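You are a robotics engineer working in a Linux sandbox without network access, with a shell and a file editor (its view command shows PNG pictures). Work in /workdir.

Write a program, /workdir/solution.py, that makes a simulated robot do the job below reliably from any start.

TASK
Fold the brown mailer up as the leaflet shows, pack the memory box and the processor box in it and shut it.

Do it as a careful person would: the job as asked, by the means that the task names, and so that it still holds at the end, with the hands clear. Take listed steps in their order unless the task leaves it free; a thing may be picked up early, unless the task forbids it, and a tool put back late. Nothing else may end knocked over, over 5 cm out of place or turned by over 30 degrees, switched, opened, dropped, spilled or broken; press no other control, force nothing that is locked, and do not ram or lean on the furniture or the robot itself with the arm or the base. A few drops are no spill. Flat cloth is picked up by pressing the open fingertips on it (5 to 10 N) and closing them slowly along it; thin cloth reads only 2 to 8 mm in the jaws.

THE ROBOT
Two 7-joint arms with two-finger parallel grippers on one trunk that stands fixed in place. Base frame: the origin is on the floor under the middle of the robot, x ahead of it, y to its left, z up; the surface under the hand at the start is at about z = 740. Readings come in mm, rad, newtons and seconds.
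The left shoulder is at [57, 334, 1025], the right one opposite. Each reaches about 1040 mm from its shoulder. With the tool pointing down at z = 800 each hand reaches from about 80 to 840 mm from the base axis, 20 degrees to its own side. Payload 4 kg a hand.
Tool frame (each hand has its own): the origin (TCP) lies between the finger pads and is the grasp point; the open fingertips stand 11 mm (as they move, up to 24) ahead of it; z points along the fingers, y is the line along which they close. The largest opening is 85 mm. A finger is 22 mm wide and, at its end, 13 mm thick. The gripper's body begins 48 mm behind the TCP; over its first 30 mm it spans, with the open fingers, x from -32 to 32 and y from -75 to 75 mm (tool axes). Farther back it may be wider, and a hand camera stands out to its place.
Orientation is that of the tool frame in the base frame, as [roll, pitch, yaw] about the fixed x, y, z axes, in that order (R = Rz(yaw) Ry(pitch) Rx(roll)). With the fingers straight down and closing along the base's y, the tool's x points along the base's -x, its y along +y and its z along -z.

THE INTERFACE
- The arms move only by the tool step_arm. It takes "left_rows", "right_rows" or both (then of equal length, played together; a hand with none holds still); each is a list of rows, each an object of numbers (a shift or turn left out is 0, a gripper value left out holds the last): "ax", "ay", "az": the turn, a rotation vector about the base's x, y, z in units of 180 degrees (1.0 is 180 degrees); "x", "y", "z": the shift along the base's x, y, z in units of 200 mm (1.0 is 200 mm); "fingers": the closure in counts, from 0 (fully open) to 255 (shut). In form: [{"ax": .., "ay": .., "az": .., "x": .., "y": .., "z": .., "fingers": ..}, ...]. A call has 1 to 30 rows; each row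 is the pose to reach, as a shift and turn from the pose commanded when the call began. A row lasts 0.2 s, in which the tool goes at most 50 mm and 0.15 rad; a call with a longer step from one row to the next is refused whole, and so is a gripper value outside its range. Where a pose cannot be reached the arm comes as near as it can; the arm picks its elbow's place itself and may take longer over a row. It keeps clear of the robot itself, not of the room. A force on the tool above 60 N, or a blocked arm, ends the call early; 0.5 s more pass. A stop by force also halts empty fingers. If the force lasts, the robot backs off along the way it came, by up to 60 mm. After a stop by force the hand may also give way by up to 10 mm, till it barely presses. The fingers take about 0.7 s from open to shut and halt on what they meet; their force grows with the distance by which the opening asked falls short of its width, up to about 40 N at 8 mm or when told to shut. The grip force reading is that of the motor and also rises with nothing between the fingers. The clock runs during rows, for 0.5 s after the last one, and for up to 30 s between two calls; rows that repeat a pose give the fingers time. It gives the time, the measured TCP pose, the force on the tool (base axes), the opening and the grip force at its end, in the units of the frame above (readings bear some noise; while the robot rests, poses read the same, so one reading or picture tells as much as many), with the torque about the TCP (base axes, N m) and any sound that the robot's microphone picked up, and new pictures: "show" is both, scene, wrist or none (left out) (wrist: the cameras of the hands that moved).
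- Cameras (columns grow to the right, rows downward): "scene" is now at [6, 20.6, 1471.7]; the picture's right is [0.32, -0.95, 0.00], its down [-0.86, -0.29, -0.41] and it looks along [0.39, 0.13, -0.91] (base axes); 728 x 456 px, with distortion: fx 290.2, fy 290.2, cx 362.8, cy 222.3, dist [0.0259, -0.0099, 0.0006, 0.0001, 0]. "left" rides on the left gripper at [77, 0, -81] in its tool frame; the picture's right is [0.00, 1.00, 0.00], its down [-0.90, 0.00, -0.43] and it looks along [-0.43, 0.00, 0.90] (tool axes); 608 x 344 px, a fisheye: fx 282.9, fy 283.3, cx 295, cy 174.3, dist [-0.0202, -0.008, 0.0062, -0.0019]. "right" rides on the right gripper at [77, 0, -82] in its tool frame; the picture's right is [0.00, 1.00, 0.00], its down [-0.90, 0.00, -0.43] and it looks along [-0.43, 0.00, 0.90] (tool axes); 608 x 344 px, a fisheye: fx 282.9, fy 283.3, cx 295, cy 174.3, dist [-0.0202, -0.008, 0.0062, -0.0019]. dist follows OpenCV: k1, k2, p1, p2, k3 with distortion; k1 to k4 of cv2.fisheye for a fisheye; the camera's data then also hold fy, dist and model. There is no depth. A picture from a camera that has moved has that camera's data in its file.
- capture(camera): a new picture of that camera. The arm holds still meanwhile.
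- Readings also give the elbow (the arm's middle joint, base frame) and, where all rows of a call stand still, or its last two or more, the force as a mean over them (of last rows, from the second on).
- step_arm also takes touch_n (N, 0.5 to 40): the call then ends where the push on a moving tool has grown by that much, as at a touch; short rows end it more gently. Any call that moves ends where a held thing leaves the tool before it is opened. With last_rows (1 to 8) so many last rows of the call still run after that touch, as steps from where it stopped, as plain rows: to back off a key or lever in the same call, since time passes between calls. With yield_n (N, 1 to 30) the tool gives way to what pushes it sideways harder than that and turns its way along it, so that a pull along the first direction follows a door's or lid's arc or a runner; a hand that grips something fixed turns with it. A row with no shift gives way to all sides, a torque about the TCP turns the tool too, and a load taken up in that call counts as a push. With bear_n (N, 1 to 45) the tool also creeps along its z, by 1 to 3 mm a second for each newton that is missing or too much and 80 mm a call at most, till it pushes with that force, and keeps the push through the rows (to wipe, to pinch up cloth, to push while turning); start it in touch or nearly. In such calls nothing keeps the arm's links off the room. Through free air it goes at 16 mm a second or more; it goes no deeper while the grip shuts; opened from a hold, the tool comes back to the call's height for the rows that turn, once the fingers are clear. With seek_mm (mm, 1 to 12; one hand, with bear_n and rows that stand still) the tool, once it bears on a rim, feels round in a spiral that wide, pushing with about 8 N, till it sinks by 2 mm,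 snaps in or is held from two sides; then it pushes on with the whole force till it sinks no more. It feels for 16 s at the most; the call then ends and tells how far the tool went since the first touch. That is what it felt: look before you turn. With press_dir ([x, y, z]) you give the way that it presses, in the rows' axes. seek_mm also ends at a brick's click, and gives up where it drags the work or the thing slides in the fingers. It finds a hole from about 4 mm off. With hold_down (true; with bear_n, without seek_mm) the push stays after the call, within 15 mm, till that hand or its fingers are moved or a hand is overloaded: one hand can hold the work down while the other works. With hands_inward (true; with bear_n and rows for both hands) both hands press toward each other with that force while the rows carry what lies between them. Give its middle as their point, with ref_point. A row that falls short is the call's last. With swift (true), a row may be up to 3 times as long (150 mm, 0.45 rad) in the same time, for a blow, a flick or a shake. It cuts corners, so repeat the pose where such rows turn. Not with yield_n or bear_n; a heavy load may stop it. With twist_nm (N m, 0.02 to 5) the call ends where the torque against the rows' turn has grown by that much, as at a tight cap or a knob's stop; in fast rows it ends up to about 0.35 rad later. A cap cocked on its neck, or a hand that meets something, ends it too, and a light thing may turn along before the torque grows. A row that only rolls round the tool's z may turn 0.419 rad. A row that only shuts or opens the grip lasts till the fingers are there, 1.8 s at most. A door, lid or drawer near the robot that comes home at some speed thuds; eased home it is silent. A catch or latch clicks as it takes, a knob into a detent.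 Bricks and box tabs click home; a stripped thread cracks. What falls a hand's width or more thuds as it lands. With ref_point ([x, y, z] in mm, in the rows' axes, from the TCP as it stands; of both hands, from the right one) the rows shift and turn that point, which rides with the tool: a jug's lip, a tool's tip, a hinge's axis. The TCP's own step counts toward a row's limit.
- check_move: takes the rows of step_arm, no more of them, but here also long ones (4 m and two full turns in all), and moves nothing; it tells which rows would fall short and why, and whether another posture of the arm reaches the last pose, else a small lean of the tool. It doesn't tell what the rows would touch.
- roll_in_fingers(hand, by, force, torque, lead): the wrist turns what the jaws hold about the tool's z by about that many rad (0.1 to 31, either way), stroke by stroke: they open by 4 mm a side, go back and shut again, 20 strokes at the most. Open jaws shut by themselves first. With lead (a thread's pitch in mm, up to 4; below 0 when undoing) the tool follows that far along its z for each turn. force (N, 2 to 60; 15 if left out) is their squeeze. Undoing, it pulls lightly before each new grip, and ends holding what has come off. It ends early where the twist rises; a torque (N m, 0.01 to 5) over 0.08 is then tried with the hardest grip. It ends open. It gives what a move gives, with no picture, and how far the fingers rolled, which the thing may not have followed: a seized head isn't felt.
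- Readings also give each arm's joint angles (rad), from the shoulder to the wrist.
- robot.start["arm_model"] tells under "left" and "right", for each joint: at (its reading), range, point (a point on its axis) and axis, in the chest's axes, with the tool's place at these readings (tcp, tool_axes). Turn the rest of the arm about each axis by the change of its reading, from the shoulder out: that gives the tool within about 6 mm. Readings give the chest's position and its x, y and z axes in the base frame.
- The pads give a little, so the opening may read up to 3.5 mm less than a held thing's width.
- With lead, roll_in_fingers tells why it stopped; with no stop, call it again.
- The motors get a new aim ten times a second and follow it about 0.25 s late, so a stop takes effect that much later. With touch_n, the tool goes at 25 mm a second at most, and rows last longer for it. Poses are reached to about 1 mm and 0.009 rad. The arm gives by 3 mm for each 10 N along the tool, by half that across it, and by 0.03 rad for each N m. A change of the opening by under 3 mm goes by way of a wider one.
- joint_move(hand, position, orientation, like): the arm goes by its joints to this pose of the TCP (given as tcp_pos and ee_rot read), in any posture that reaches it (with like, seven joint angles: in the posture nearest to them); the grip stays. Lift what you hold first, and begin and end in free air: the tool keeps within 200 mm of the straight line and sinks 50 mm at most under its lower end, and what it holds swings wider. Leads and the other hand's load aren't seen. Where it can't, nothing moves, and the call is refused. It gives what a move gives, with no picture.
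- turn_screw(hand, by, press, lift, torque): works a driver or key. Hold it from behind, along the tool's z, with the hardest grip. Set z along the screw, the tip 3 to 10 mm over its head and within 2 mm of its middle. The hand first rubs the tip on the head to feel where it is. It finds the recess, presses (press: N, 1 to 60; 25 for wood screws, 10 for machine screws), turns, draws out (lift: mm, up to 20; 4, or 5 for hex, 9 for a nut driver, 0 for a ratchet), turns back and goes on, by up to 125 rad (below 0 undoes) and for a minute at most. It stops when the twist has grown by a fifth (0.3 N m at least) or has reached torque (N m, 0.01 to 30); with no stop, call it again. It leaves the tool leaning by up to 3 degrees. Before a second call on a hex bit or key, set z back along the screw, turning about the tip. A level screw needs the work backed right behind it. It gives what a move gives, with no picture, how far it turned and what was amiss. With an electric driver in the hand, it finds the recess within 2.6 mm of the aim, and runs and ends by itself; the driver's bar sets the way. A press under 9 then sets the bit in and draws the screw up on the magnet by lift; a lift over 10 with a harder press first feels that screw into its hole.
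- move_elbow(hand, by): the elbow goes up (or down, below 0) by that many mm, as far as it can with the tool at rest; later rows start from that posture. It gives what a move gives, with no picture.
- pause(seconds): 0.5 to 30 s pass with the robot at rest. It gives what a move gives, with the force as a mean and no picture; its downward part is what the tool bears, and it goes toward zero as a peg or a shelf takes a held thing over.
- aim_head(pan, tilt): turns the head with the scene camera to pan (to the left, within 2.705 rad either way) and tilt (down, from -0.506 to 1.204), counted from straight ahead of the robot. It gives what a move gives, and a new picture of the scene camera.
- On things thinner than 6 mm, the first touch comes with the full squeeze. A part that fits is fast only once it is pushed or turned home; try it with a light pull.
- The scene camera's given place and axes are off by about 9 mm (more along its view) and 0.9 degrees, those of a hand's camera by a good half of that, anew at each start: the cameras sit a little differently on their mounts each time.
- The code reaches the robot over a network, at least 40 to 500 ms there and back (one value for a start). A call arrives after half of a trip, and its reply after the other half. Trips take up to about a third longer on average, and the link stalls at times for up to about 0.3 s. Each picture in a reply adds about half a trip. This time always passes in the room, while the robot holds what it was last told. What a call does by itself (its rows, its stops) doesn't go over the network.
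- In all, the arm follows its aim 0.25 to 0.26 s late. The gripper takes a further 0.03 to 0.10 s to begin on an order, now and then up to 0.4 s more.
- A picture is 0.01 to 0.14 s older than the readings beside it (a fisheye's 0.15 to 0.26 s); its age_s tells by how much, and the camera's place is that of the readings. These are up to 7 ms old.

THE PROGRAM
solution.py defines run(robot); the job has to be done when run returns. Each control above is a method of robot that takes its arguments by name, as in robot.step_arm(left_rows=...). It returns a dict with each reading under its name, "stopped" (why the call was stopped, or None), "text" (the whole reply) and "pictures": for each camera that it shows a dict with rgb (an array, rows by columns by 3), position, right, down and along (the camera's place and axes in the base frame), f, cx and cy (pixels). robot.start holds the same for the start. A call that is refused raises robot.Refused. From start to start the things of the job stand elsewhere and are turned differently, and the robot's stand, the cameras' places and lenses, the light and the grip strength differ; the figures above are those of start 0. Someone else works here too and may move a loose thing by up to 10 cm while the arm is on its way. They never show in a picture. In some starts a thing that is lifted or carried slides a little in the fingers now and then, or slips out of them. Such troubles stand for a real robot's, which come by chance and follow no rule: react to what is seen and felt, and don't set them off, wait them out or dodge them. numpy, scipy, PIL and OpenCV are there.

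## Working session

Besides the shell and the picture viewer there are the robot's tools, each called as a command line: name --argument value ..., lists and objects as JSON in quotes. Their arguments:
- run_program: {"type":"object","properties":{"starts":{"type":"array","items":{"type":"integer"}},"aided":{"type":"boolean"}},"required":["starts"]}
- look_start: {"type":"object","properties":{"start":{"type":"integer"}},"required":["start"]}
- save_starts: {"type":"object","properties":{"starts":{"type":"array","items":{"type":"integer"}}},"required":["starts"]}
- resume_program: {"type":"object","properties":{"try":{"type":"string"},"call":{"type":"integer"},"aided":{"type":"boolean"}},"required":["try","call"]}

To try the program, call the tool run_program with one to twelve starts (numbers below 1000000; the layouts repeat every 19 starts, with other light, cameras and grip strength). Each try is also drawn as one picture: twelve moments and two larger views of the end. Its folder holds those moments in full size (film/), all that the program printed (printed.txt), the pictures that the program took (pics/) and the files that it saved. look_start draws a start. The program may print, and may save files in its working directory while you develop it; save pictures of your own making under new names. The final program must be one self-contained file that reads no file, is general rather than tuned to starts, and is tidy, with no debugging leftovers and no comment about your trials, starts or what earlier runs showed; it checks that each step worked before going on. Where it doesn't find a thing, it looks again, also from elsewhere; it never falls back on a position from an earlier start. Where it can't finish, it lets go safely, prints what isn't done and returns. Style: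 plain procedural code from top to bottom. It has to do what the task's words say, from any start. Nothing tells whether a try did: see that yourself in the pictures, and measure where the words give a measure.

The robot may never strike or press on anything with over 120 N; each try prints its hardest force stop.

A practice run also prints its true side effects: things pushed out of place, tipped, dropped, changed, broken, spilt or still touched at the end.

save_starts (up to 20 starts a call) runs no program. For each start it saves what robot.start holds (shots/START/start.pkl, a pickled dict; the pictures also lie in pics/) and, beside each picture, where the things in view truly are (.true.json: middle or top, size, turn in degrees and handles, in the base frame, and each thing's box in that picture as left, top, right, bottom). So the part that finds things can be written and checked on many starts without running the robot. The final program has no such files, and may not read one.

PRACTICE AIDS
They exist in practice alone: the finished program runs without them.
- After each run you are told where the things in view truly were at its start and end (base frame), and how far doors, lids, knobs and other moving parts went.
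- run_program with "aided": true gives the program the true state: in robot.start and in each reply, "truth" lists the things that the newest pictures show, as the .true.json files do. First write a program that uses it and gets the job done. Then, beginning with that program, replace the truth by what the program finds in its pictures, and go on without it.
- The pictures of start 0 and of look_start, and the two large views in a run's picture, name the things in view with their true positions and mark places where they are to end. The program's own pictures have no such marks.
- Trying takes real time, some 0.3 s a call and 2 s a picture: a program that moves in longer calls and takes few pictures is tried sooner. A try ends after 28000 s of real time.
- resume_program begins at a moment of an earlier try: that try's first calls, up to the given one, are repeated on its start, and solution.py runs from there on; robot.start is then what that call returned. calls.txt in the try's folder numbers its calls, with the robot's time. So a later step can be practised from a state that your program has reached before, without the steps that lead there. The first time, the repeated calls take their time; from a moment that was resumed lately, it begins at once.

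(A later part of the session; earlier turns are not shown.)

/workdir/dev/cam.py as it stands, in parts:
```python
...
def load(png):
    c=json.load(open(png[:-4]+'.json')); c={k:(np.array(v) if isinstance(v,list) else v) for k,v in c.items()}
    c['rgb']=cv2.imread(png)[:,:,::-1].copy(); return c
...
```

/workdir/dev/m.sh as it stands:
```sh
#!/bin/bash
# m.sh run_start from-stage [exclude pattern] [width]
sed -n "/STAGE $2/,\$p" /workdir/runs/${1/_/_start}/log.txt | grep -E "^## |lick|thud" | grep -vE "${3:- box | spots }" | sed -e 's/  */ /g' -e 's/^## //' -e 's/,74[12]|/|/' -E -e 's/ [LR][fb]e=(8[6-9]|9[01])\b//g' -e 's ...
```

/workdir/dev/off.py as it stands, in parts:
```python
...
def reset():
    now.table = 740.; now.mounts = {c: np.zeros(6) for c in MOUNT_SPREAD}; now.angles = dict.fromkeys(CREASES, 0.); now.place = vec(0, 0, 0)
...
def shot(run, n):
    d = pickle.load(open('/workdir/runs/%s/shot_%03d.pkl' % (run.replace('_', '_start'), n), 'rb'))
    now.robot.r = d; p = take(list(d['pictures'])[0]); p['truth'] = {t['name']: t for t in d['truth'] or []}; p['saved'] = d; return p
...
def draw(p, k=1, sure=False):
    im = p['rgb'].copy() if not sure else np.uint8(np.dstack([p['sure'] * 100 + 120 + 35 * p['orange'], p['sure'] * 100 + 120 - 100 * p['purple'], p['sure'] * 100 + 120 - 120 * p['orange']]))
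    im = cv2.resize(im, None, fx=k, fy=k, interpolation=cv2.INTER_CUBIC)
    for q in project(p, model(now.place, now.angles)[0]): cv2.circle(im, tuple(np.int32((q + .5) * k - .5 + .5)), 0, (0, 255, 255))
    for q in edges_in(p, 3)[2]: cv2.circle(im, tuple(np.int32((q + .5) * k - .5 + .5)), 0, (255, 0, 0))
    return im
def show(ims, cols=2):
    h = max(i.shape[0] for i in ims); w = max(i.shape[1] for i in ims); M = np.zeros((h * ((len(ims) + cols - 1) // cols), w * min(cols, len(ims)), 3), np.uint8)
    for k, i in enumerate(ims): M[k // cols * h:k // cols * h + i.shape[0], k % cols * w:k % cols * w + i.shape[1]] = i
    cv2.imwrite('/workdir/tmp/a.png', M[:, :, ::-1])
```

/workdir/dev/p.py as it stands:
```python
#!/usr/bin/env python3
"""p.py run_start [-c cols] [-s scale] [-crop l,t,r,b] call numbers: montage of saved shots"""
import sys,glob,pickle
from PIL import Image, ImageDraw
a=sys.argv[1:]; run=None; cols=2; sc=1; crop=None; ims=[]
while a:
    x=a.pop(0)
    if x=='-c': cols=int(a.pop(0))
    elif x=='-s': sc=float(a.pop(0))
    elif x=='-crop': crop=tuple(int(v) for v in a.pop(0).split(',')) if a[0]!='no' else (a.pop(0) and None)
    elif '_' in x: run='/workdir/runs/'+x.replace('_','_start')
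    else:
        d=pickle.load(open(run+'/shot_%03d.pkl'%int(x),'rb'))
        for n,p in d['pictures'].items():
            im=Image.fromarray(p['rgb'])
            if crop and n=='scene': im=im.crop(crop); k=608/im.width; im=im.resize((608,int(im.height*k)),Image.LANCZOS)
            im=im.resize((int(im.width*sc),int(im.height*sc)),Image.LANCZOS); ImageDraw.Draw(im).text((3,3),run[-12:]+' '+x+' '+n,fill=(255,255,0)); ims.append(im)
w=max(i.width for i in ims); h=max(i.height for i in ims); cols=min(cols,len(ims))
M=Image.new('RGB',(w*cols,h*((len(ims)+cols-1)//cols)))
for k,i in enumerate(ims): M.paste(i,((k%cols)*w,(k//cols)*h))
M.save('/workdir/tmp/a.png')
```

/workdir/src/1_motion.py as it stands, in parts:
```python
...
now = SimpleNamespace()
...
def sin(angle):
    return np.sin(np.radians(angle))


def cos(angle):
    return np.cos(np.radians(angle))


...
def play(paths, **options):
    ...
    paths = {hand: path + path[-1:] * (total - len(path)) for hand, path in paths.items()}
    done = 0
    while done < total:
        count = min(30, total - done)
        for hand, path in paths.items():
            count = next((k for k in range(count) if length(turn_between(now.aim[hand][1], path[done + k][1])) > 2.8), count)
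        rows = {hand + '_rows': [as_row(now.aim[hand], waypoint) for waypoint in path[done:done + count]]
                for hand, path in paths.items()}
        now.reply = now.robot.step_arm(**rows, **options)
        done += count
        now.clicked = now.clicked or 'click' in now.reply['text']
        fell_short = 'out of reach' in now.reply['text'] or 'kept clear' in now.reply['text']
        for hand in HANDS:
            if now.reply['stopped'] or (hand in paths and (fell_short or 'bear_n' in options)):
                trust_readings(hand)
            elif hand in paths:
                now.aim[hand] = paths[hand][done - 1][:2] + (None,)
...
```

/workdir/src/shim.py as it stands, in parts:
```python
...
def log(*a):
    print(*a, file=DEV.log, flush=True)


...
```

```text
truly, at the start (base frame, mm): brown mailer middle [419.0, -226.0, 741.0], turned 167.0 degrees; memory box middle [270.0, -8.0, 748.0], turned -85.0 degrees; brown mailer inside top [418.0, -230.0, 742.0], turned 167.0 degrees; processor box middle [511.0, -61.0, 748.0], turned 59.0 degrees; large knob middle [483.0, 468.0, 748.0], turned -90.0 degrees; brown mailer left lid wing middle [481.0, -402.0, 741.0], turned to 0.0 degrees (shut 90.0, open 0.0); small knob middle [483.0, 410.0, 748.0], turned -90.0 degrees; brown mailer left back ear middle [505.0, -325.0, 741.0], turned to 0.0 degrees (shut 90.0, open 0.0); brown mailer lid middle [385.0, -380.0, 741.0], turned to -0.0 degrees (shut 90.0, open 0.0); brown mailer back wall middle [402.0, -304.0, 741.0], turned to -0.0 degrees (shut 90.0, open 0.0); small knob middle [483.0, 352.0, 748.0], turned -90.0 degrees; brown mailer tuck flap middle [369.0, -453.0, 741.0], turned to -0.0 degrees (shut 90.0, open 0.0); brown mailer left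 outer wall middle [530.0, -251.0, 741.0], turned to -0.0 degrees (shut 90.0, open 0.0); brown mailer left wall top middle [560.0, -258.0, 741.0], turned to -0.0 degrees (shut 90.0, open 0.0); keypad case middle [348.0, 410.0, 757.0], turned -90.0 degrees; leaflet middle [737.0, 410.0, 873.0], turned -90.0 degrees
truly, at the end (base frame, mm): brown mailer middle [404.0, -133.0, 741.0], turned -93.0 degrees; brown mailer left wall top middle [408.0, -50.0, 797.0], turned to 94.7 degrees (shut 90.0, open 0.0); brown mailer left outer wall middle [408.0, -47.0, 769.0], turned to 89.5 degrees (shut 90.0, open 0.0); brown mailer left inner wall middle [408.0, -52.0, 769.0], turned to 84.6 degrees (shut 90.0, open 0.0); brown mailer left lid wing middle [407.0, -57.0, 774.0], turned to 93.4 degrees (shut 90.0, open 0.0); brown mailer left front ear middle [377.0, -48.0, 769.0], turned to 89.4 degrees (shut 90.0, open 0.0); key switch middle [395.0, 224.0, 756.0], turned -90.0 degrees; brown mailer lid middle [404.0, -133.0, 795.0], turned to 91.0 degrees (shut 90.0, open 0.0); key switch middle [439.0, 224.0, 756.0], turned -90.0 degrees; key switch middle [351.0, 224.0, 756.0], turned -90.0 degrees; brown mailer tuck flap middle [355.0, -131.0, 768.0], turned to 88.5 degrees (shut 90.0, open 0.0); brown mailer back wall middle [454.0, -135.0, 769.0], turned to 91.4 degrees (shut 90.0, open 0.0); brown mailer front wall middle [351.0, -131.0, 769.0], turned to 85.0 degrees (shut 90.0, open 0.0); switch holder middle [373.0, 245.0, 747.0], turned -90.0 degrees; key switch middle [307.0, 224.0, 756.0], turned -90.0 degrees; key switch middle [395.0, 266.0, 756.0], turned -90.0 degrees
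truly, parts that move: brown mailer left lid wing turns from 90 (shut) to 0 (open) degrees: 0 at the start, -1.4 to 167.8 on the way, 93.4 at the end; brown mailer left back ear turns from 90 (shut) to 0 (open) degrees: 0 at the start, -12.5 to 152.1 on the way, 89.5 at the end; brown mailer lid turns from 90 (shut) to 0 (open) degrees: -0 at the start, -10.7 to 91 on the way, 91 at the end; brown mailer back wall turns from 90 (shut) to 0 (open) degrees: -0 at the start, -0 to 146.7 on the way, 91.4 at the end; brown mailer tuck flap turns from 90 (shut) to 0 (open) degrees: -0 at the start, -77.7 to 112.3 on the way, 88.5 at the end; brown mailer left outer wall turns from 90 (shut) to 0 (open) degrees: -0 at the start, -0.7 to 90.6 on the way, 89.5 at the end; brown mailer left wall top turns from 90 (shut) to 0 (open) degrees: -0 at the start, -0.2 to 97 on the way, 94.7 at the end; brown mailer right lid wing turns from 90 (shut) to 0 (open) degrees: 0 at the start, 0 to 169.4 on the way, 94.2 at the end
The mailer is folded, packed and shut.

start 15: the program ran to its end; ended at 766 s after 406 calls; force stops 0; side effects: none; picture: runs/077_start15/film.png
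truly, at the start (base frame, mm): brown mailer middle [457.0, -1.0, 741.0], turned -124.0 degrees; memory box middle [620.0, 89.0, 750.0], turned -144.0 degrees; brown mailer inside top [461.0, -3.0, 742.0], turned -124.0 degrees; processor box middle [463.0, 165.0, 750.0], turned -8.0 degrees; key switch middle [539.0, 374.0, 756.0], turned -90.0 degrees; key switch middle [495.0, 374.0, 756.0], turned -90.0 degrees; key switch middle [539.0, 416.0, 756.0], turned -90.0 degrees; key switch middle [495.0, 416.0, 756.0], turned -90.0 degrees; key switch middle [451.0, 374.0, 756.0], turned -90.0 degrees; switch holder middle [473.0, 395.0, 747.0], turned -90.0 degrees; key switch middle [451.0, 416.0, 756.0], turned -90.0 degrees; key switch middle [407.0, 374.0, 756.0], turned -90.0 degrees; key switch middle [407.0, 416.0, 756.0], turned -90.0 degrees; small knob middle [583.0, 502.0, 748.0], turned -90.0 degrees; brown mailer right back ear middle [462.0, -131.0, 741.0], turned to 0.0 degrees (shut 90.0, open 0.0); brown mailer right outer wall middle [393.0, -95.0, 741.0], turned to -0.0 degrees (shut 90.0, open 0.0)
truly, at the end (base frame, mm): brown mailer middle [431.0, -127.0, 741.0], turned -94.0 degrees; brown mailer left wall top middle [438.0, -43.0, 797.0], turned to 95.0 degrees (shut 90.0, open 0.0); brown mailer left outer wall middle [438.0, -41.0, 769.0], turned to 89.5 degrees (shut 90.0, open 0.0); brown mailer left inner wall middle [437.0, -46.0, 769.0], turned to 84.3 degrees (shut 90.0, open 0.0); brown mailer left lid wing middle [437.0, -52.0, 774.0], turned to 96.0 degrees (shut 90.0, open 0.0); brown mailer lid middle [431.0, -127.0, 795.0], turned to 91.0 degrees (shut 90.0, open 0.0); brown mailer tuck flap middle [382.0, -123.0, 768.0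], turned to 88.5 degrees (shut 90.0, open 0.0); brown mailer back wall middle [482.0, -130.0, 769.0], turned to 91.4 degrees (shut 90.0, open 0.0); brown mailer front wall middle [379.0, -123.0, 769.0], turned to 87.8 degrees (shut 90.0, open 0.0); brown mailer right wall top middle [425.0, -210.0, 797.0], turned to 95.3 degrees (shut 90.0, open 0.0); brown mailer right outer wall middle [425.0, -212.0, 769.0], turned to 89.5 degrees (shut 90.0, open 0.0); brown mailer right inner wall middle [425.0, -207.0, 769.0], turned to 83.9 degrees (shut 90.0, open 0.0); key switch middle [451.0, 374.0, 756.0], turned -90.0 degrees; key switch middle [407.0, 374.0, 756.0], turned -90.0 degrees; key switch middle [495.0, 374.0, 756.0], turned -90.0 degrees; rubber stamp middle [735.0, 215.0, 779.0], turned -100.0 degrees
truly, parts that move: brown mailer right back ear turns from 90 (shut) to 0 (open) degrees: 0 at the start, -6.5 to 146.5 on the way, 90.3 at the end; brown mailer right outer wall turns from 90 (shut) to 0 (open) degrees: -0 at the start, -0.2 to 91.2 on the way, 89.5 at the end; brown mailer back wall turns from 90 (shut) to 0 (open) degrees: -0 at the start, -0.1 to 148.5 on the way, 91.4 at the end; brown mailer front wall turns from 90 (shut) to 0 (open) degrees: -0 at the start, -0 to 152.2 on the way, 87.8 at the end; brown mailer left outer wall turns from 90 (shut) to 0 (open) degrees: 0 at the start, -1.1 to 90.6 on the way, 89.5 at the end; brown mailer left back ear turns from 90 (shut) to 0 (open) degrees: -0 at the start, -17.9 to 151.7 on the way, 89.5 at the end; brown mailer right front ear turns from 90 (shut) to 0 (open) degrees: -0 at the start, -27.5 to 147.4 on the way, 89.4 at the end; brown mailer left front ear turns from 90 (shut) to 0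 (open) degrees: -0 at the start, -27.5 to 150.3 on the way, 89.4 at the end
The mailer is folded, packed and shut.
```

```bash
cd /workdir; grep -H "TROUBLE" runs/077_*/log.txt | sed 's/  */ /g' | cut -c6-130; echo; sed -n '/STAGE 2/,$p' runs/077_start0/log.txt | awk '/laid/{n++} n>=2' | grep -v capture | sed -e 's/  */ /g' -e 's/ step_arm//' | cut -c1-190 | head -48
```

```text
077_start0/log.txt:## [260] TROUBLE the left side wall did not lock R[ 0.8 0.6 34.6] (420,-129,741|-90,0) F=90 B=90 Lid=6 Low
077_start0/log.txt:## [322] TROUBLE the left hand could not hold the mailer down R[ 0.8 -0.1 2.5] (422,-156,822|-85,70) F=90 
077_start16/log.txt:## [113] TROUBLE the flap could not be raised L[-5.1 -4. 36. ] (355,-128,741|-93,0) F=52
077_start17/log.txt:## [123] TROUBLE the flap could not be raised L[-5.3 -4.8 35.3] (386,-131,741|-88,0) F=49
077_start3/log.txt:## [36] TROUBLE row 1 steps farther than a row can; nothing moved (448,-145,741|166,0) 
077_start4/log.txt:## [83] TROUBLE the flap could not be raised L[-6.6 -6.2 36.9] (440,-125,741|-91,0) F=50
077_start5/log.txt:## [97] TROUBLE the front wall could not be raised R[ 2.7 -2.5 35.8] (410,-126,741|-88,0) F=9
077_start5/log.txt:## [146] TROUBLE the flap could not be raised L[-4.9 -5. 36.5] (411,-128,741|-89,0) F=48
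077_start7/log.txt:## [111] TROUBLE the flap could not be raised L[-6.5 -5.1 36.7] (391,-126,741|-92,0) F=51
077_start8/log.txt:## [129] TROUBLE the flap could not be raised L[-5.1 -5.7 35.2] (409,-125,741|-93,0) F=50
077_start8/log.txt:## [464] TROUBLE the lid did not stay shut (399,-131,741|-96,0) F=86 B=91 Lid=77 Tk=98 Lfe=89 Lbe=90 Low=9

## [237] laid R[ 1.7 0.5 35. ] (421,-129,741|-90,0) Lfe=92 Lbe=93 Low=90 Lwt=11 Liw=85 Rfe=90 Rbe=90 Row=90 Rwt=97 Riw=83
[238] 474.9 L tip[-42.1 -6.2 30.5] F[0.1 0.3 0.9] g0 
[239] 477.1 L tip[-69. -6.2 26.2] F[ 4.3 -0.2 0.5] g0 
## [240] pushed L[ 4.3 -0.2 0.5] R[ 1.3 0.9 34.2] (421,-129,741|-90,0) F=90 Lfe=90 Lbe=90 Low=91 Lwt=43 Liw=132 Rfe=90 Rbe=90 Row=90 Rwt=97 Riw=83
[241] 478.7 L tip[-69.8 -5.3 23. ] F[ 2.6 -1.2 2.2] g0 
[242] 480.1 L tip[-69.9 -5.2 22.4] F[ 2.5 -1.3 7.4] g0 
[243] 481.4 L tip[-69.9 -5.1 20.6] F[ 2.1 -1.6 10.2] g0 
[244] 482.8 L tip[-69.9 -5. 20.2] F[ 1.1 -2.2 16. ] g0 
[245] 484.1 L tip[-69.9 -4.9 19.6] F[-0.4 -4.2 22.4] g0 
## [246] pressed False L[-0.4 -4.2 22.4] R[ 0.1 1.3 34.7] (421,-129,741|-90,0) F=90 Lfe=90 Lbe=90 Low=90 Lwt=74 Liw=103 Rfe=90 Rbe=90 Row=90 Rwt=97 Riw=83
[247] 486.2 L tip[-71.4 -5.2 21.5] F[2.7 0.3 2.5] g0 
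[248] 487.6 L tip[-71.4 -5.2 20.9] F[ 2.8 -0.7 5. ] g0 
[249] 488.9 L tip[-71.5 -5.1 19.6] F[1.7 0.2 8.3] g0 
[250] 490.3 L tip[-71.3 -5. 19. ] F[-0.7 -3. 14.2] g0 heard: click
## [251] pressed True L[-0.7 -3. 14.2] R[ 0.5 0.8 34.2] (421,-129,741|-90,0) F=90 Lfe=90 Lbe=90 Low=90 Lwt=88 Liw=92 Rfe=90 Rbe=90 Row=90 Rwt=97 Riw=83
[252] 493.2 L tip[-55.3 -5.5 100. ] F[-0.2 0.2 0. ] g0 
[253] 496.8 L tip[-61.2 -8.5 68.5] F[-0. 0.7 0.1] g0 
[254] 498.7 L tip[-60.6 -8.3 62.9] F[-1.7 2.9 36.5] g0 
## [255] top held True L[-1.7 2.9 36.5] R[ 1.3 0.4 33.7] (421,-129,741|-90,0) Lfe=90 Lbe=90 Low=90 Lwt=97 Liw=83 Rfe=90 Rbe=90 Row=90 Rwt=97 Riw=83
[256] 500.6 L tip[-62.3 -8.2 98.6] F[-0.4 -1.3 0.3] g0 
[257] 503.4 L tip[-148.9 -15.4 129.4] F[0.7 0.9 0.1] g0 
## [259] SEEN left 0.86 (420,-130,-90) err(0,-1,-0) Low=73/90 Lwt=95/97 Liw=85/85 Rbe=81/90
## [260] TROUBLE the left side wall did not lock R[ 0.8 0.6 34.6] (420,-129,741|-90,0) F=90 B=90 Lid=6 Low=90 Lwt=96 Rfe=90 Rbe=90 Row=90 Rwt=97 Riw=83
[261] 507.6 L tip[-205.6 -16.1 193. ] F[0.1 0.6 0.5] g0 
[262] 509.3 R tip[ 60.2 -7.4 102. ] F[ 0. 0. -0.1] g0 
[263] 511.3 R tip[141.4 -6.3 150.7] F[-0.3 0.1 0. ] g0 
[264] 513.1 L tip[-149.4 -14.2 130.8] F[-0.1 0.4 0.3] g0 
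## [266] SEEN left 0.97 (421,-132,-91) err(-0,-0,0) Rfe=82/89 Rbe=78/89
[267] 515.5 R tip[61.1 -6.5 69.4] F[0.7 0.2 0.4] g0 
[268] 517.5 R tip[60.4 -6.7 63.3] F[ 7.5 1. 36.5] g0 
[269] 519.2 L tip[-150.1 -15. 130.2] F[0.2 0.3 0.1] g0 
## [271] SEEN left 0.95 (421,-132,-91) err(-0,-0,0) Rfe=80/90 Rbe=78/90
[272] 521.6 L tip[-178.7 -0.9 23.6] F[-0.4 -0.9 0.4] g0 
[273] 526.9 L tip[-68.7 1. 64.8] F[-37.7 1.9 9. ] g0 
## [274] laid L[-37.7 1.9 9. ] R[23.2 -2.5 37.4] (424,-153,749|-93,6) Lfe=91 Lbe=91 Low=91 Lwt=96 Liw=84 Rfe=90 Rbe=90 Row=90 Rwt=97 Riw=83
[275] 529.8 L tip[-67.8 1.7 38.8] F[-39.4 0.6 21.9] g0 
[276] 532.1 L tip[-73.9 -5. 28. ] F[-3.7 1.5 3.1] g0 
## [277] pushed L[-3.7 1.5 3.1] R[17.3 0.4 34. ] (422,-156,741|-91,0) Lfe=91 Lbe=91 Low=90 Lwt=95 Liw=84 Rfe=90 Rbe=90 Row=90 Rwt=97 Riw=83
[278] 533.8 L tip[-74.2 -5.6 22.1] F[-4.6 0.8 2.6] g0 
[279] 535.1 L tip[-74.7 -5.1 20.5] F[-5.5 -0.1 2.9] g0 
[280] 536.5 L tip[-74.7 -5.3 19.7] F[-7.3 -1.4 8.3] g0 
[281] 537.9 L tip[-74.8 -5.2 19.3] F[-10.1 -3.6 13.2] g0 
[282] 539.3 L tip[-74.6 -5. 18.9] F[-11.1 -5.5 21.8] g0 
## [283] pressed False L[-11.1 -5.5 21.8] R[15.9 1.2 33.4] (422,-155,741|-91,0) Lfe=91 Lbe=91 Low=90 Lwt=95 Liw=84 Rfe=90 Rbe=90 Row=90 Rwt=97 Riw=83
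[284] 541.3 L tip[-75.2 -5.5 20.6] F[-4. 0.2 -0.4] g0 
[285] 542.7 L tip[-75.3 -5.5 20.6] F[-5. 0.6 4. ] g0 
[286] 544.0 L tip[-75.1 -5.6 19.6] F[-8. -1.4 8.1] g0 
[287] 545.4 L tip[-75.2 -5.4 19.1] F[-8.2 -1.5 12.9] g0 
```

```bash
cd /workdir; dev/m.sh 077_8 3 'sweep| box ' | head -40;  sed -n '/STAGE 6/,$p' runs/077_start8/log.txt | grep -v capture | sed -e 's/  */ /g' -e 's/ step_arm//' | cut -c1-150 | tail -11
```

```text
STAGE 3 call 317 time 620.5
[320] SEEN left 0.92 (413,-126,-96) err(2,1,-0) Rbe=80/90
[333] gripped 44.1 R[ 0.4 0.1 33.9] 
[338] lowered [-9.2 -1.9 23.5] L[-0.1 -4.8 4.1] R[ 0.9 1.2 33.5] (411,-127|-96,0) F=86 B=85 Liw=85
[343] SEEN left 0.93 (412,-126,-96) err(0,1,-0) Lfe=82/89 Lwt=101/94 Rbe=80/90
STAGE 4 call 344 time 662.6
[347] SEEN left 0.94 (412,-126,-96) err(0,1,-0) Lfe=81/89 Lwt=101/94 Rbe=80/90
[355] gripped 54.1 R[ 1.7 0.5 35.7] 
[364] lowered [-9.1 1. 26. ] L[ 0.1 -3.5 5.3] R[ 2.5 1. 34.4] (412,-126|-96,0) F=86 B=85 Liw=85
[369] SEEN left 0.91 (412,-126,-97) err(0,0,0) Lfe=82/89 Rbe=80/90
STAGE 5 call 370 time 696.1
[373] SEEN left 0.93 (412,-126,-96) err(0,0,1) Lid=-0/-9 Rbe=79/90
[379] SEEN right 0.97 (413,-126,-96) err(1,-0,-0) Lwt=102/94
[400] crimped L[-0.8 0.8 2.5] (413,-127|-96,0) B=86 Tk=-20 Liw=85 Rwg=167
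[405] flap over L[-0.2 -1. 4.4] R[0.4 2.4 5.5] (411,-126|-97,0) F=86 B=86 Tk=103 Liw=86 Rwg=93
[409] SEEN right 0.98 (413,-127,-97) err(0,0,-1) Tk=51/52 Lbe=82/89 Lwt=102/94 Rwg=93/93
[412] flap pinched 2.1 L[1.2 0.6 3.2] R[-2.8 -0. 1. ] (414,-128|-96,0) B=86 Tk=55 Liw=86 Rwg=93
[417] SEEN left 0.98 (414,-127,-96) err(1,0,-0) Lwt=101/94 Rbe=77/89
[438] crimped (413,-127|-96,1) B=86 Lid=-3 Tk=56 Liw=86 Lwg=168 Rwg=93
[445] SEEN left 0.98 (413,-127,-96) err(1,0,1) Lid=-5/-5 Tk=50/52 Lwg=90/93 Rbe=77/89
STAGE 6 call 445 time 787.1
[450] SEEN left 0.98 (413,-127,-97) err(1,0,0) Rbe=77/90
[453] lid down L[-1.8 -0.6 1.9] R[ 1.1 2.5 23.8] (411,-127|-97,0) F=86 Lid=64 Tk=111 Lwg=93 Rwg=105
[458] lid pressed L[1. 1.2 4.1] (400,-132|-96,0) F=86 B=91 Lid=78 Tk=98 Liw=86 Lwg=93 Rwg=93
[463] SEEN left 0.99 (401,-131,-96) err(2,0,-0) F=84/86 B=93/91 Lid=74/77 Tk=86/98
[464] TROUBLE the lid did not stay shut (399,-131|-96,0) F=86 B=91 Lid=77 Tk=98 Liw=86 Lwg=93 Rwg=93
[469] SEEN left 0.98 (400,-130,-96) err(1,1,-0) Tk=86/98
[474] SEEN left 0.98 (400,-129,-96) err(1,1,1) Tk=86/98
[477] lid down L[-0.3 -6.8 15.7] R[ 1.5 3.9 23.5] (399,-130|-97,0) F=86 Lid=79 Tk=97 Liw=86 Lwg=93 Rwg=93
[482] lid pressed L[-1.7 -0.3 4.4] (404,-128|-95,0) F=86 B=90 Lid=79 Tk=97 Liw=86 Lwg=94 Rwg=93
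[487] SEEN left 0.97 (405,-128,-95) err(1,0,-0) F=86/86 B=90/90 Lid=78/79 Tk=87/97
STAGE 7 call 487 time 862.0
## [477] lid down L[-0.3 -6.8 15.7] R[ 1.5 3.9 23.5] (399,-130,741|-97,0) F=86 Lid=79 Tk=97 Lfe=89 Lbe=89 Low=90 Lwt=94 Liw=86 Lwg=93 Row=90 Rwt=96 Rw
[478] 845.7 R tip[ 81.2 -35.5 82.3] F[-0.4 -0.3 -0.1] g0 
[479] 847.5 R tip[310.3 -33.7 173. ] F[-0.3 -1. -0.4] g0 
[480] 850.3 L tip[ -4.4 -35.2 82.7] F[ 2.2 2.9 15. ] g42 
[481] 851.9 L tip[ -3.3 -31.8 82.2] F[-1.7 -0.3 4.4] g42 stopped in row 5 (left hand): TOUCH
## [482] lid pressed L[-1.7 -0.3 4.4] (404,-128,741|-95,0) F=86 B=90 Lid=79 Tk=97 Lfe=89 Lbe=89 Low=90 Lwt=94 Liw=86 Lwg=94 Rwt=96 Rwg=93
[483] 857.6 pause L tip[ -3.3 -31.7 82.2] F[-1.2 -0.1 4.1] g42 R tip[309.9 -33.6 173.1] F[ 0.4 0.2 -0.3] g0 
[484] 859.8 L tip[ -3.6 -32.6 140.8] F[-0.4 -0.1 0.1] g41 
[485] 862.0 L tip[-159.4 -14.8 109. ] F[-0. -0.6 -0.4] g0 
## [487] SEEN left 0.97 (405,-128,-95) err(1,0,-0) F=86/86 B=90/90 Lid=78/79 Tk=87/97
## STAGE 7 call 487 time 862.0
```

```bash
cd /workdir; grep -E " inside " runs/077_start8/log.txt | cut -c1-150;  python3 dev/p.py 077_8 -crop 230,100,500,280 344 370 378 449; python3 - <<'E'
import pickle,glob,re
import numpy as np
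for s in (3,4,5,7,8,14,15,16,17):
    L=open(f'/workdir/runs/077_start{s}/log.txt').read()
    n=int(re.search(r'STAGE 5 call (\d+)',L)[1])
    T={}
    for k in (n-2,n-1,n):
        d=pickle.load(open(f'/workdir/runs/077_start{s}/shot_{k:03d}.pkl','rb')); T.update({t['name']:t for t in d['truth']})
    m=T['brown mailer']; a=np.radians(m['yaw']); R=np.array([[np.cos(a),np.sin(a)],[-np.sin(a),np.cos(a)]])
    print(s,[(k[:3],np.round(R@(np.array(T[k]['centre'][:2])-m['centre'][:2])),T[k]['centre'][2]-740,round((T[k]['yaw']-m['yaw']+45)%90-45),T[k]['tilt']) for k in ('memory box','processor box') if k in T])
E
```

```text
## [321] inside memory box 0.0 true(398,191,748|104,0) R[ 0.9  0.6 34.3] 
## [344] inside memory box 1083.3828 true(411,-97,750|84,0) R[ 1.2  0.2 35.1] 
## [348] inside processor box 0.0 true(563,231,748|8,0) R[ 0.8  1.1 35.2] 
## [370] inside processor box 2207.1992 true(411,-114,767|173,0) R[ 1.3  0.4 34.4] 
3 [('mem', array([-11.,  -5.]), 10.0, -2, 0), ('pro', array([-12.,  -6.]), 27.0, -1, 0)]
4 [('mem', array([-21.,  -3.]), 10.0, -2, 0), ('pro', array([-11.,  -3.]), 27.0, 1, 0)]
5 [('mem', array([-8., -6.]), 10.0, -1, 0), ('pro', array([-12.,  -6.]), 27.0, -3, 0)]
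7 [('mem', array([-5., -2.]), 11.0, -2, 0), ('pro', array([-12.,   0.]), 28.0, -3, 0)]
8 [('mem', array([-30.,  -5.]), 10.0, 0, 0), ('pro', array([-12.,  -2.]), 27.0, 0, 0)]
14 [('mem', array([-10.,  -5.]), 10.0, -1, 0), ('pro', array([-10.,  -7.]), 27.0, 0, 0)]
15 [('mem', array([-9., -4.]), 10.0, -1, 0), ('pro', array([-11.,  -2.]), 27.0, -2, 0)]
16 [('mem', array([-9., -6.]), 10.0, 0, 0), ('pro', array([-14.,  -2.]), 27.0, -1, 0)]
17 [('mem', array([-14.,  -5.]), 10.0, -2, 0), ('pro', array([-14.,  -3.]), 27.0, 1, 0)]
```

View /workdir/tmp/a.png

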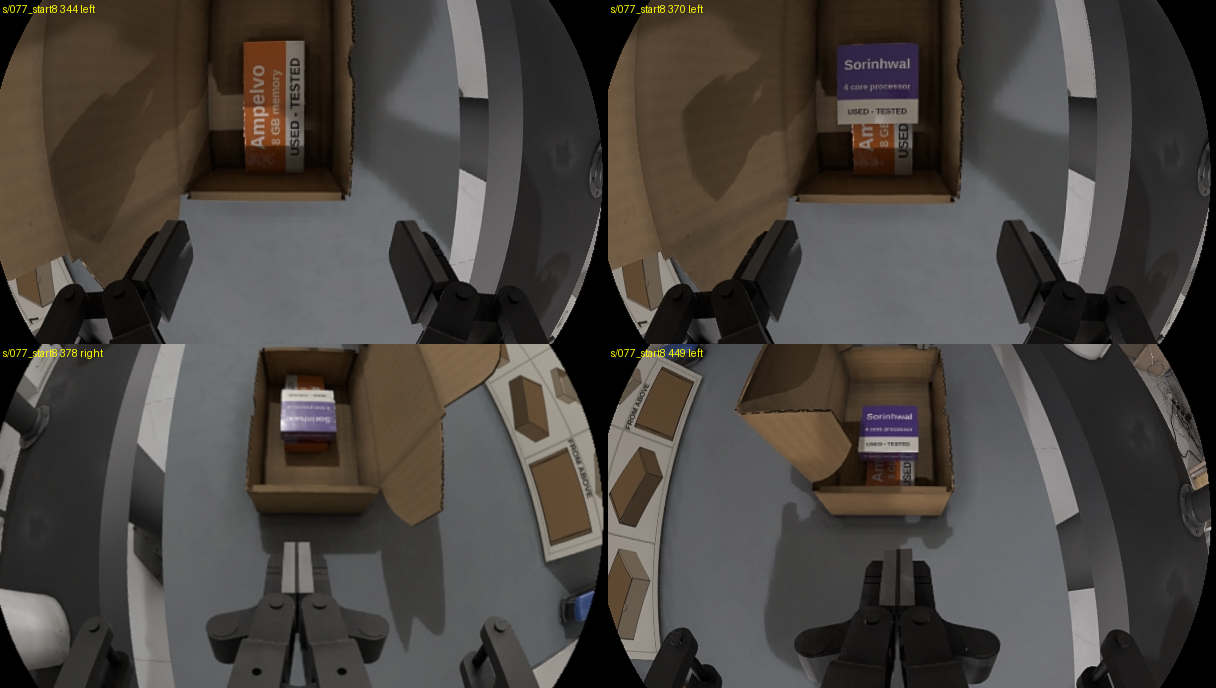

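```bash
cd /workdir; for s in 8 4; do sed -n '/STAGE 3/,/STAGE 4/p' runs/077_start$s/log.txt | grep -E "^## .* box|step_arm" | sed -e 's/  */ /g' -e 's/ step_arm//' -e 's/ R\[.*//' | cut -c1-130 | sed -n '4,16p'; done; sed -n '/^\[30\]/,/^\[37\]/p' runs/077_start3/log.txt | grep -v capture| sed 's/  */ /g' | cut -c1-230; for d in runs/07[57]_*; do echo -n "$(grep -B2 -m1 'lid pressed' $d/log.txt | head -1 | grep -oE 'tip\[[^]]*\]' | sed 's/  */ /g') "; done; echo; grep -h -B2 "top held True" runs/07[57]_*/log.txt | grep -oE "tip\[[^]]*\]" | awk '{print $NF}' | tr -d ']' | sort -n | sed -n '1p;2p;$p' | tr '\n' ' '; cat dev/off.py
```

```text
## [323] box memory box [797. 477. 140.] -0.04 true(398,191,748|104,0)
## [325] box memory box [377. 180. 94.] 0.25 true(398,191,748|104,0)
[326] 635.1 L tip[-323.8 -26.1 250.3] F[-0.3 0.1 -0.3] g85 
## [327] box memory box [401. 183. 104.] 0.49 true(398,191,748|104,0)
[329] 641.4 L tip[-339. -57.8 104.6] F[-0. -0.6 0.6] g66 
## [330] box memory box [402.5 171. 104. ] 0.65 true(398,191,748|104,0)
[331] 643.7 L tip[-292.8 -40.3 23.6] F[-1.2 0.3 0.1] g66 
[332] 645.5 L tip[-294.1 -40.7 5.5] F[ 0. -0.4 0.3] g66 
[333] 647.1 L tip[-294.3 -40.5 5.1] F[-0.3 0.1 0.4] g44 
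[334] 648.5 L tip[-294.3 -40.8 46.8] F[ 0.1 -0.2 -0.1] g44 
[335] 650.7 L tip[-190.9 -18.8 71.1] F[-0.3 -0.2 -0.4] g44 
[336] 653.1 L tip[ -8. -20. 84.6] F[-0.1 -0.2 0.2] g44 
[337] 656.3 L tip[-9.2 -1.9 23.5] F[-0.1 -4.8 4.1] g44 
## [277] box memory box [551. 282. 110.] 0.63 true(566,289,748|109,0)
[278] 545.0 L tip[-448.1 73.2 104.8] F[ 0. -0.1 -0.8] g66 
## [279] box memory box [569. 274.5 106. ] 0.61 true(566,289,748|109,0)
[280] 547.3 L tip[-408.6 105.2 23.8] F[-0.2 -0. 0. ] g66 
[281] 549.1 L tip[-409.1 104.8 4.1] F[-0.1 -0. 0.1] g66 
[282] 550.8 L tip[-409.3 104.8 4.9] F[-0.7 0.1 0.4] g45 
[283] 552.2 L tip[-409.9 104.5 44.5] F[-0.2 -0.9 -1.3] g45 
[284] 555.1 L tip[-190.2 -19.8 70.1] F[-0.8 0.5 0.7] g45 
[285] 557.5 L tip[-11. -20.4 85. ] F[-0. 0.6 -0.4] g45 
[286] 560.7 L tip[-8. -0.8 23.5] F[ 0.3 -5.3 5.1] g45 
[288] 562.6 L tip[-8. -4.6 22.6] F[ 0.6 -3. -1.3] g50 
[289] 565.0 L tip[ -9.4 -21.9 100. ] F[-0.1 -0.1 0.3] g51 
[290] 567.0 L tip[-74.6 -17.8 109.9] F[-0.7 -0.5 0.2] g85 
## [30] box processor box [431. 111. 66.] 0.81 true(430,112,748|155,0) 
[31] 64.2 step_arm L tip[ 80.1 -242.1 24.5] F[ 0.4 0.1 -0.2] g76 
[32] 66.3 step_arm L tip[ 77.9 -243.4 2.1] F[-0.9 -0.5 -0.3] g76 
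[33] 68.0 step_arm L tip[ 77.7 -243.1 2.5] F[-1.2 0.2 -0.5] g54 
## [33] gripped 54.0 
[34] 69.5 step_arm L tip[ 79.2 -243.9 44.4] F[-0.4 -0.6 -1.3] g54 
[35] 70.7 step_arm L tip[ 38.9 -266.8 45.8] F[ 0.8 -0.6 0. ] g0 stopped in row 3 (left hand): the held thing left the tool; the commanded pose is now the measured one
## [36] TROUBLE row 1 steps farther than a row can; nothing moved (448,-145,741|166,0) 
[37] 73.0 step_arm L tip[ 37.8 -264.7 150.2] F[ 0.3 -0.5 0.7] g0 
tip[ -6.7 -38.5 68.9] tip[ -6.5 -37.7 68.9] tip[ -5.8 -38.8 68.6] tip[ -6.7 -39.1 69.3] tip[ -6.2 -38.8 69. ]   tip[ -6.9 -38.4 69.2] tip[ -6.2 -38.7 69. ] tip[ -5.9 -38.7 69.1]  tip[ -6.8 -37.3 69.2] tip[ -6.1 -39.5 69. ] tip[ -6.2 -40.2 69.1] tip[ -6.4 -39. 69. ] tip[ -5.9 -38.2 69.1] tip[ -6.3 -38.5 69.1] tip[ -6.9 -37. 69.3] tip[ -5.4 -38. 68.7] tip[ -5.2 -37.3 81.2] 
  64.1 """offline harness: loads src modules and replays saved pictures"""
import glob, pickle, sys, json, os, time
import numpy as np
np.set_printoptions(precision=1, suppress=True, linewidth=200)
exec(''.join(open(f).read() for f in sorted(glob.glob('/workdir/src/[0-9]_*.py'))))
SHORT = {'front': 'front wall', 'back': 'back wall', 'lid': 'lid', 'flap': 'tuck flap'}
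for h in HANDS:
    for k, v in {'front ear': 'front ear', 'back ear': 'back ear', 'outer': 'outer wall', 'top': 'wall top', 'inner': 'inner wall', 'wing': 'lid wing'}.items(): SHORT[h + ' ' + k] = h + ' ' + v
def mark(*a): VERBOSE and print(*a)
def seen(*a): VERBOSE and print(*a[:2])
def true_box(n): return ''
VERBOSE=False
def reset():
    now.table = 740.; now.mounts = {c: np.zeros(6) for c in MOUNT_SPREAD}; now.angles = dict.fromkeys(CREASES, 0.); now.place = vec(0, 0, 0)
class Fake:
    def capture(self, camera): return self.r if isinstance(self.r, dict) else self.r.pop(0)
    def aim_head(self, **k): pass
now.robot = Fake()
def shot(run, n):
    d = pickle.load(open('/workdir/runs/%s/shot_%03d.pkl' % (run.replace('_', '_start'), n), 'rb'))
    now.robot.r = d; p = take(list(d['pictures'])[0]); p['truth'] = {t['name']: t for t in d['truth'] or []}; p['saved'] = d; return p
def startshot(s, c='scene'):
    d = pickle.load(open('/workdir/shots/%d/start.pkl' % s, 'rb')); now.robot.r = d; p = take(c); T = {}
    for f in glob.glob(f'/workdir/shots/{s}/pics/*.true.json'):
        d = json.load(open(f)); T.update({t['name']: t for t in (d if isinstance(d, list) else d.get('things', d))})
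    p['truth'] = T; return p
def tplace(p): m = p['truth']['brown mailer']; return vec(*m['centre'][:2], m['yaw'])
def tangles(p): return {k: p['truth']['brown mailer ' + v]['now'] for k, v in SHORT.items() if 'brown mailer ' + v in p['truth']}
def draw(p, k=1, sure=False):
    im = p['rgb'].copy() if not sure else np.uint8(np.dstack([p['sure'] * 100 + 120 + 35 * p['orange'], p['sure'] * 100 + 120 - 100 * p['purple'], p['sure'] * 100 + 120 - 120 * p['orange']]))
    im = cv2.resize(im, None, fx=k, fy=k, interpolation=cv2.INTER_CUBIC)
    for q in project(p, model(now.place, now.angles)[0]): cv2.circle(im, tuple(np.int32((q + .5) * k - .5 + .5)), 0, (0, 255, 255))
    for q in edges_in(p, 3)[2]: cv2.circle(im, tuple(np.int32((q + .5) * k - .5 + .5)), 0, (255, 0, 0))
    return im
def show(ims, cols=2):
    h = max(i.shape[0] for i in ims); w = max(i.shape[1] for i in ims); M = np.zeros((h * ((len(ims) + cols - 1) // cols), w * min(cols, len(ims)), 3), np.uint8)
    for k, i in enumerate(ims): M[k // cols * h:k // cols * h + i.shape[0], k % cols * w:k % cols * w + i.shape[1]] = i
    cv2.imwrite('/workdir/tmp/a.png', M[:, :, ::-1])
```

```bash
cd /workdir; for s in 14 8 5 3; do echo "$s grip $(python3 -c "
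import pickle,re
L=open('runs/077_start$s/log.txt').read(); n=int(re.search(r'## \[(\d+)\] crimped',L)[1]); print(pickle.load(open('runs/077_start$s/shot_%03d.pkl'%n,'rb'))['reply']['left_grip_force'])")"; grep -E "^## .* sweep" runs/077_start$s/log.txt | sed -E -e 's/  */ /g' -e 's/.*sweep \[[^,]*,[^,]*, ([^]]*)\] ([0-9.]+) (\[[^]]*\]).*\|(-[0-9]+),.*( [LR]wg=[0-9-]+)?$/&/' | sed -E 's/.*sweep \[[^,]*,[^,]*, ([^]]*)\] ([0-9.]+) (\[[^]]*\])[^(]*(\([^)]*\))?(.*)/\1 g\2 \3 \4 \5/' | sed -E -e 's/ [LR](fe|be|ow|wt|iw)=[0-9]+//g' -e 's/,74[0-9]//' -e 's/ (F|Tk|B)=-?[0-9]+//g' | sed -n '2,5p;10,13p' | tr '\n' ';'; echo; done; sed -n '/^\[8[2-9]\]/,/^\[98\]/p' runs/077_start5/log.txt | grep -v capture| sed 's/  */ /g' | cut -c1-130
```

```text
14 grip 15.7
-0.19 g2.1 [-0.4 0.2 -1.4] (409,-125|-95,0)  Rwg=12;-0.18 g2.1 [ 1.1 0.2 -0.6] (409,-125|-95,0)  Rwg=34;-0.18 g2.1 [ 0.8 0.7 -0.4] (410,-125|-95,0)  Rwg=59;-0.07 g2.1 [ 0.7 0.2 -0.3] (410,-125|-95,0)  Rwg=87;0.17 g2.2 [-0. 1.6 -0.9] (413,-127|-93,0)  Lwg=16 Rwg=94;0.19 g2.2 [-0.4 1. -0.3] (412,-127|-93,0)  Lwg=38 Rwg=94;0.03 g2.2 [-0.2 0.8 -0.4] (411,-127|-93,0)  Lwg=61 Rwg=94;0.06 g2.2 [0.1 0.4 0.8] (411,-127|-93,0)  Lwg=85 Rwg=94;
8 grip 37.8
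-0.15 g1.7 [ 1.1 1.3 -0.7] (410,-125|-97,0)  Rwg=13;-0.22 g1.7 [ 1. 0.4 -1.2] (410,-125|-98,0)  Rwg=34;-0.12 g1.7 [ 0.4 -0.4 -0.4] (411,-125|-97,0)  Rwg=58;-0.11 g1.7 [ 2. 0.2 -0.2] (411,-125|-97,0)  Rwg=85;0.15 g2.1 [-0.5 1.8 -0.2] (412,-128|-96,1)  Lid=-3 Lwg=16 Rwg=93;0.18 g2.1 [0.1 1. 0. ] (411,-128|-96,1)  Lid=-3 Lwg=38 Rwg=93;0.09 g2.1 [-1.6 0.4 -0.7] (411,-128|-96,1)  Lid=-4 Lwg=60 Rwg=93;-0.01 g2.1 [-1. 0.3 -0.8] (411,-128|-96,1)  Lid=-4 Lwg=84 Rwg=93;
5 grip 36.4
-0.15 g2.2 [0.8 0.6 0.5] (413,-130|-93,0)  Rwg=12;-0.13 g2.2 [1.5 0.8 0. ] (414,-130|-93,0)  Rwg=34;-0.16 g2.2 [0.3 0.7 0.5] (414,-130|-93,0)  Rwg=57;-0.02 g2.2 [ 1.1 0.6 -0.5] (414,-130|-93,0)  Rwg=85;0.14 g2.0 [-0.1 0.6 -0.2] (419,-132|-92,1)  Lwg=14 Rwg=95;0.13 g2.0 [-1.4 1.2 -0.5] (418,-132|-92,1)  Lwg=39 Rwg=95;0.09 g2.0 [-0.3 1.8 -0.5] (417,-132|-92,1)  Lwg=62 Rwg=95;-0.05 g2.0 [-0.3 -0. -0.1] (418,-133|-92,1)  Lwg=88 Rwg=95;
3 grip 27.2
-0.16 g2.1 [ 0.7 0.6 -0.9] (401,-132|-99,0)  Rwg=10;-0.21 g2.1 [ 0.3 0.5 -0.2] (400,-132|-99,0)  Rwg=30;-0.19 g2.1 [ 0.6 1.1 -0.9] (400,-132|-99,0)  Rwg=54;-0.16 g2.1 [ 1.2 1.5 -0.6] (401,-132|-99,0)  Rwg=82;0.14 g1.8 [-0.3 1.7 -0.7] (404,-135|-97,0)  Lwg=16 Rwg=95;0.15 g1.8 [-0.4 1.1 0.2] (403,-136|-97,0)  Lwg=37 Rwg=95;0.05 g1.8 [-0.7 0.8 -0.5] (403,-136|-97,0)  Lwg=60 Rwg=95;0.13 g1.8 [-1.1 0.1 0.4] (403,-136|-97,0)  Lwg=84 Rwg=95;
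[82] 166.7 step_arm L tip[ -29.5 -122.5 -4.1] F[ 0.2 -0.7 -0.7] g0 
[83] 168.0 step_arm L tip[ -30.8 -124. 0.1] F[ 0.4 -0.4 0.1] g0 
[84] 170.1 step_arm L tip[ -30.7 -120.1 -0.1] F[-1.3 -8.9 0.7] g0 
[85] 172.6 step_arm L tip[ -29.9 -106.3 28.2] F[-0.2 0.2 0.6] g0 
## [86] arc R[ 3.1 -2.4 36.4] (409,-127,741|-88,0) 
[87] 174.7 step_arm L tip[ -29.6 -123.5 -0.6] F[-0.6 -0.8 -0.1] g0 
[88] 176.7 step_arm L tip[ -29.7 -120.1 -0.4] F[-0.7 -8.3 0.7] g0 
[89] 179.2 step_arm L tip[-30.1 -89.9 36.3] F[ 0.6 -0.6 0.1] g0 
## [90] arc R[ 2.6 -1.9 36. ] (410,-126,741|-88,0) F=9
[91] 181.7 step_arm L tip[-31.2 -56.8 27.3] F[ 0.5 0.8 -0.1] g0 
## [92] raised R[ 2.2 -2.5 36.5] (410,-126,741|-88,0) F=9
[93] 184.0 step_arm L tip[ -30.7 -126.5 80.6] F[0.1 0.7 0.5] g0 
[94] 188.5 step_arm L tip[-149.3 -14.6 129.8] F[-0.6 -0.3 -0.9] g0 
## [96] SEEN left 0.91 (409,-127,-88) err(-1,-1,-0) F=7/9
## [97] TROUBLE the front wall could not be raised R[ 2.7 -2.5 35.8] (410,-126,741|-88,0) F=9
[98] 191.5 step_arm L tip[-207.3 -16.7 193.2] F[-0.2 -0.9 -0.1] g0 
```

```bash
cd /workdir; cat > tmp/t.py <<'E'
import sys; sys.path.insert(0,'/workdir/dev')
exec(open('/workdir/dev/off.py').read())
reset(); ims=[]
for run,n in (('077_8',330),('077_4',279),('077_8',325)):
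    p=shot(run,n); d=p['saved']; now.mounts=d['mounts']; now.place=d['place']; now.angles=d['angles']
    a,b=p['rgb'],draw(p,1,True)
    if a.shape[1]>608: a,b=[cv2.resize(x[130:302,100:404],None,fx=2,fy=2) for x in (a,b)]
    ims+=[a,b]
show(ims)
E
python3 tmp/t.py
```

```text
(no output)
```

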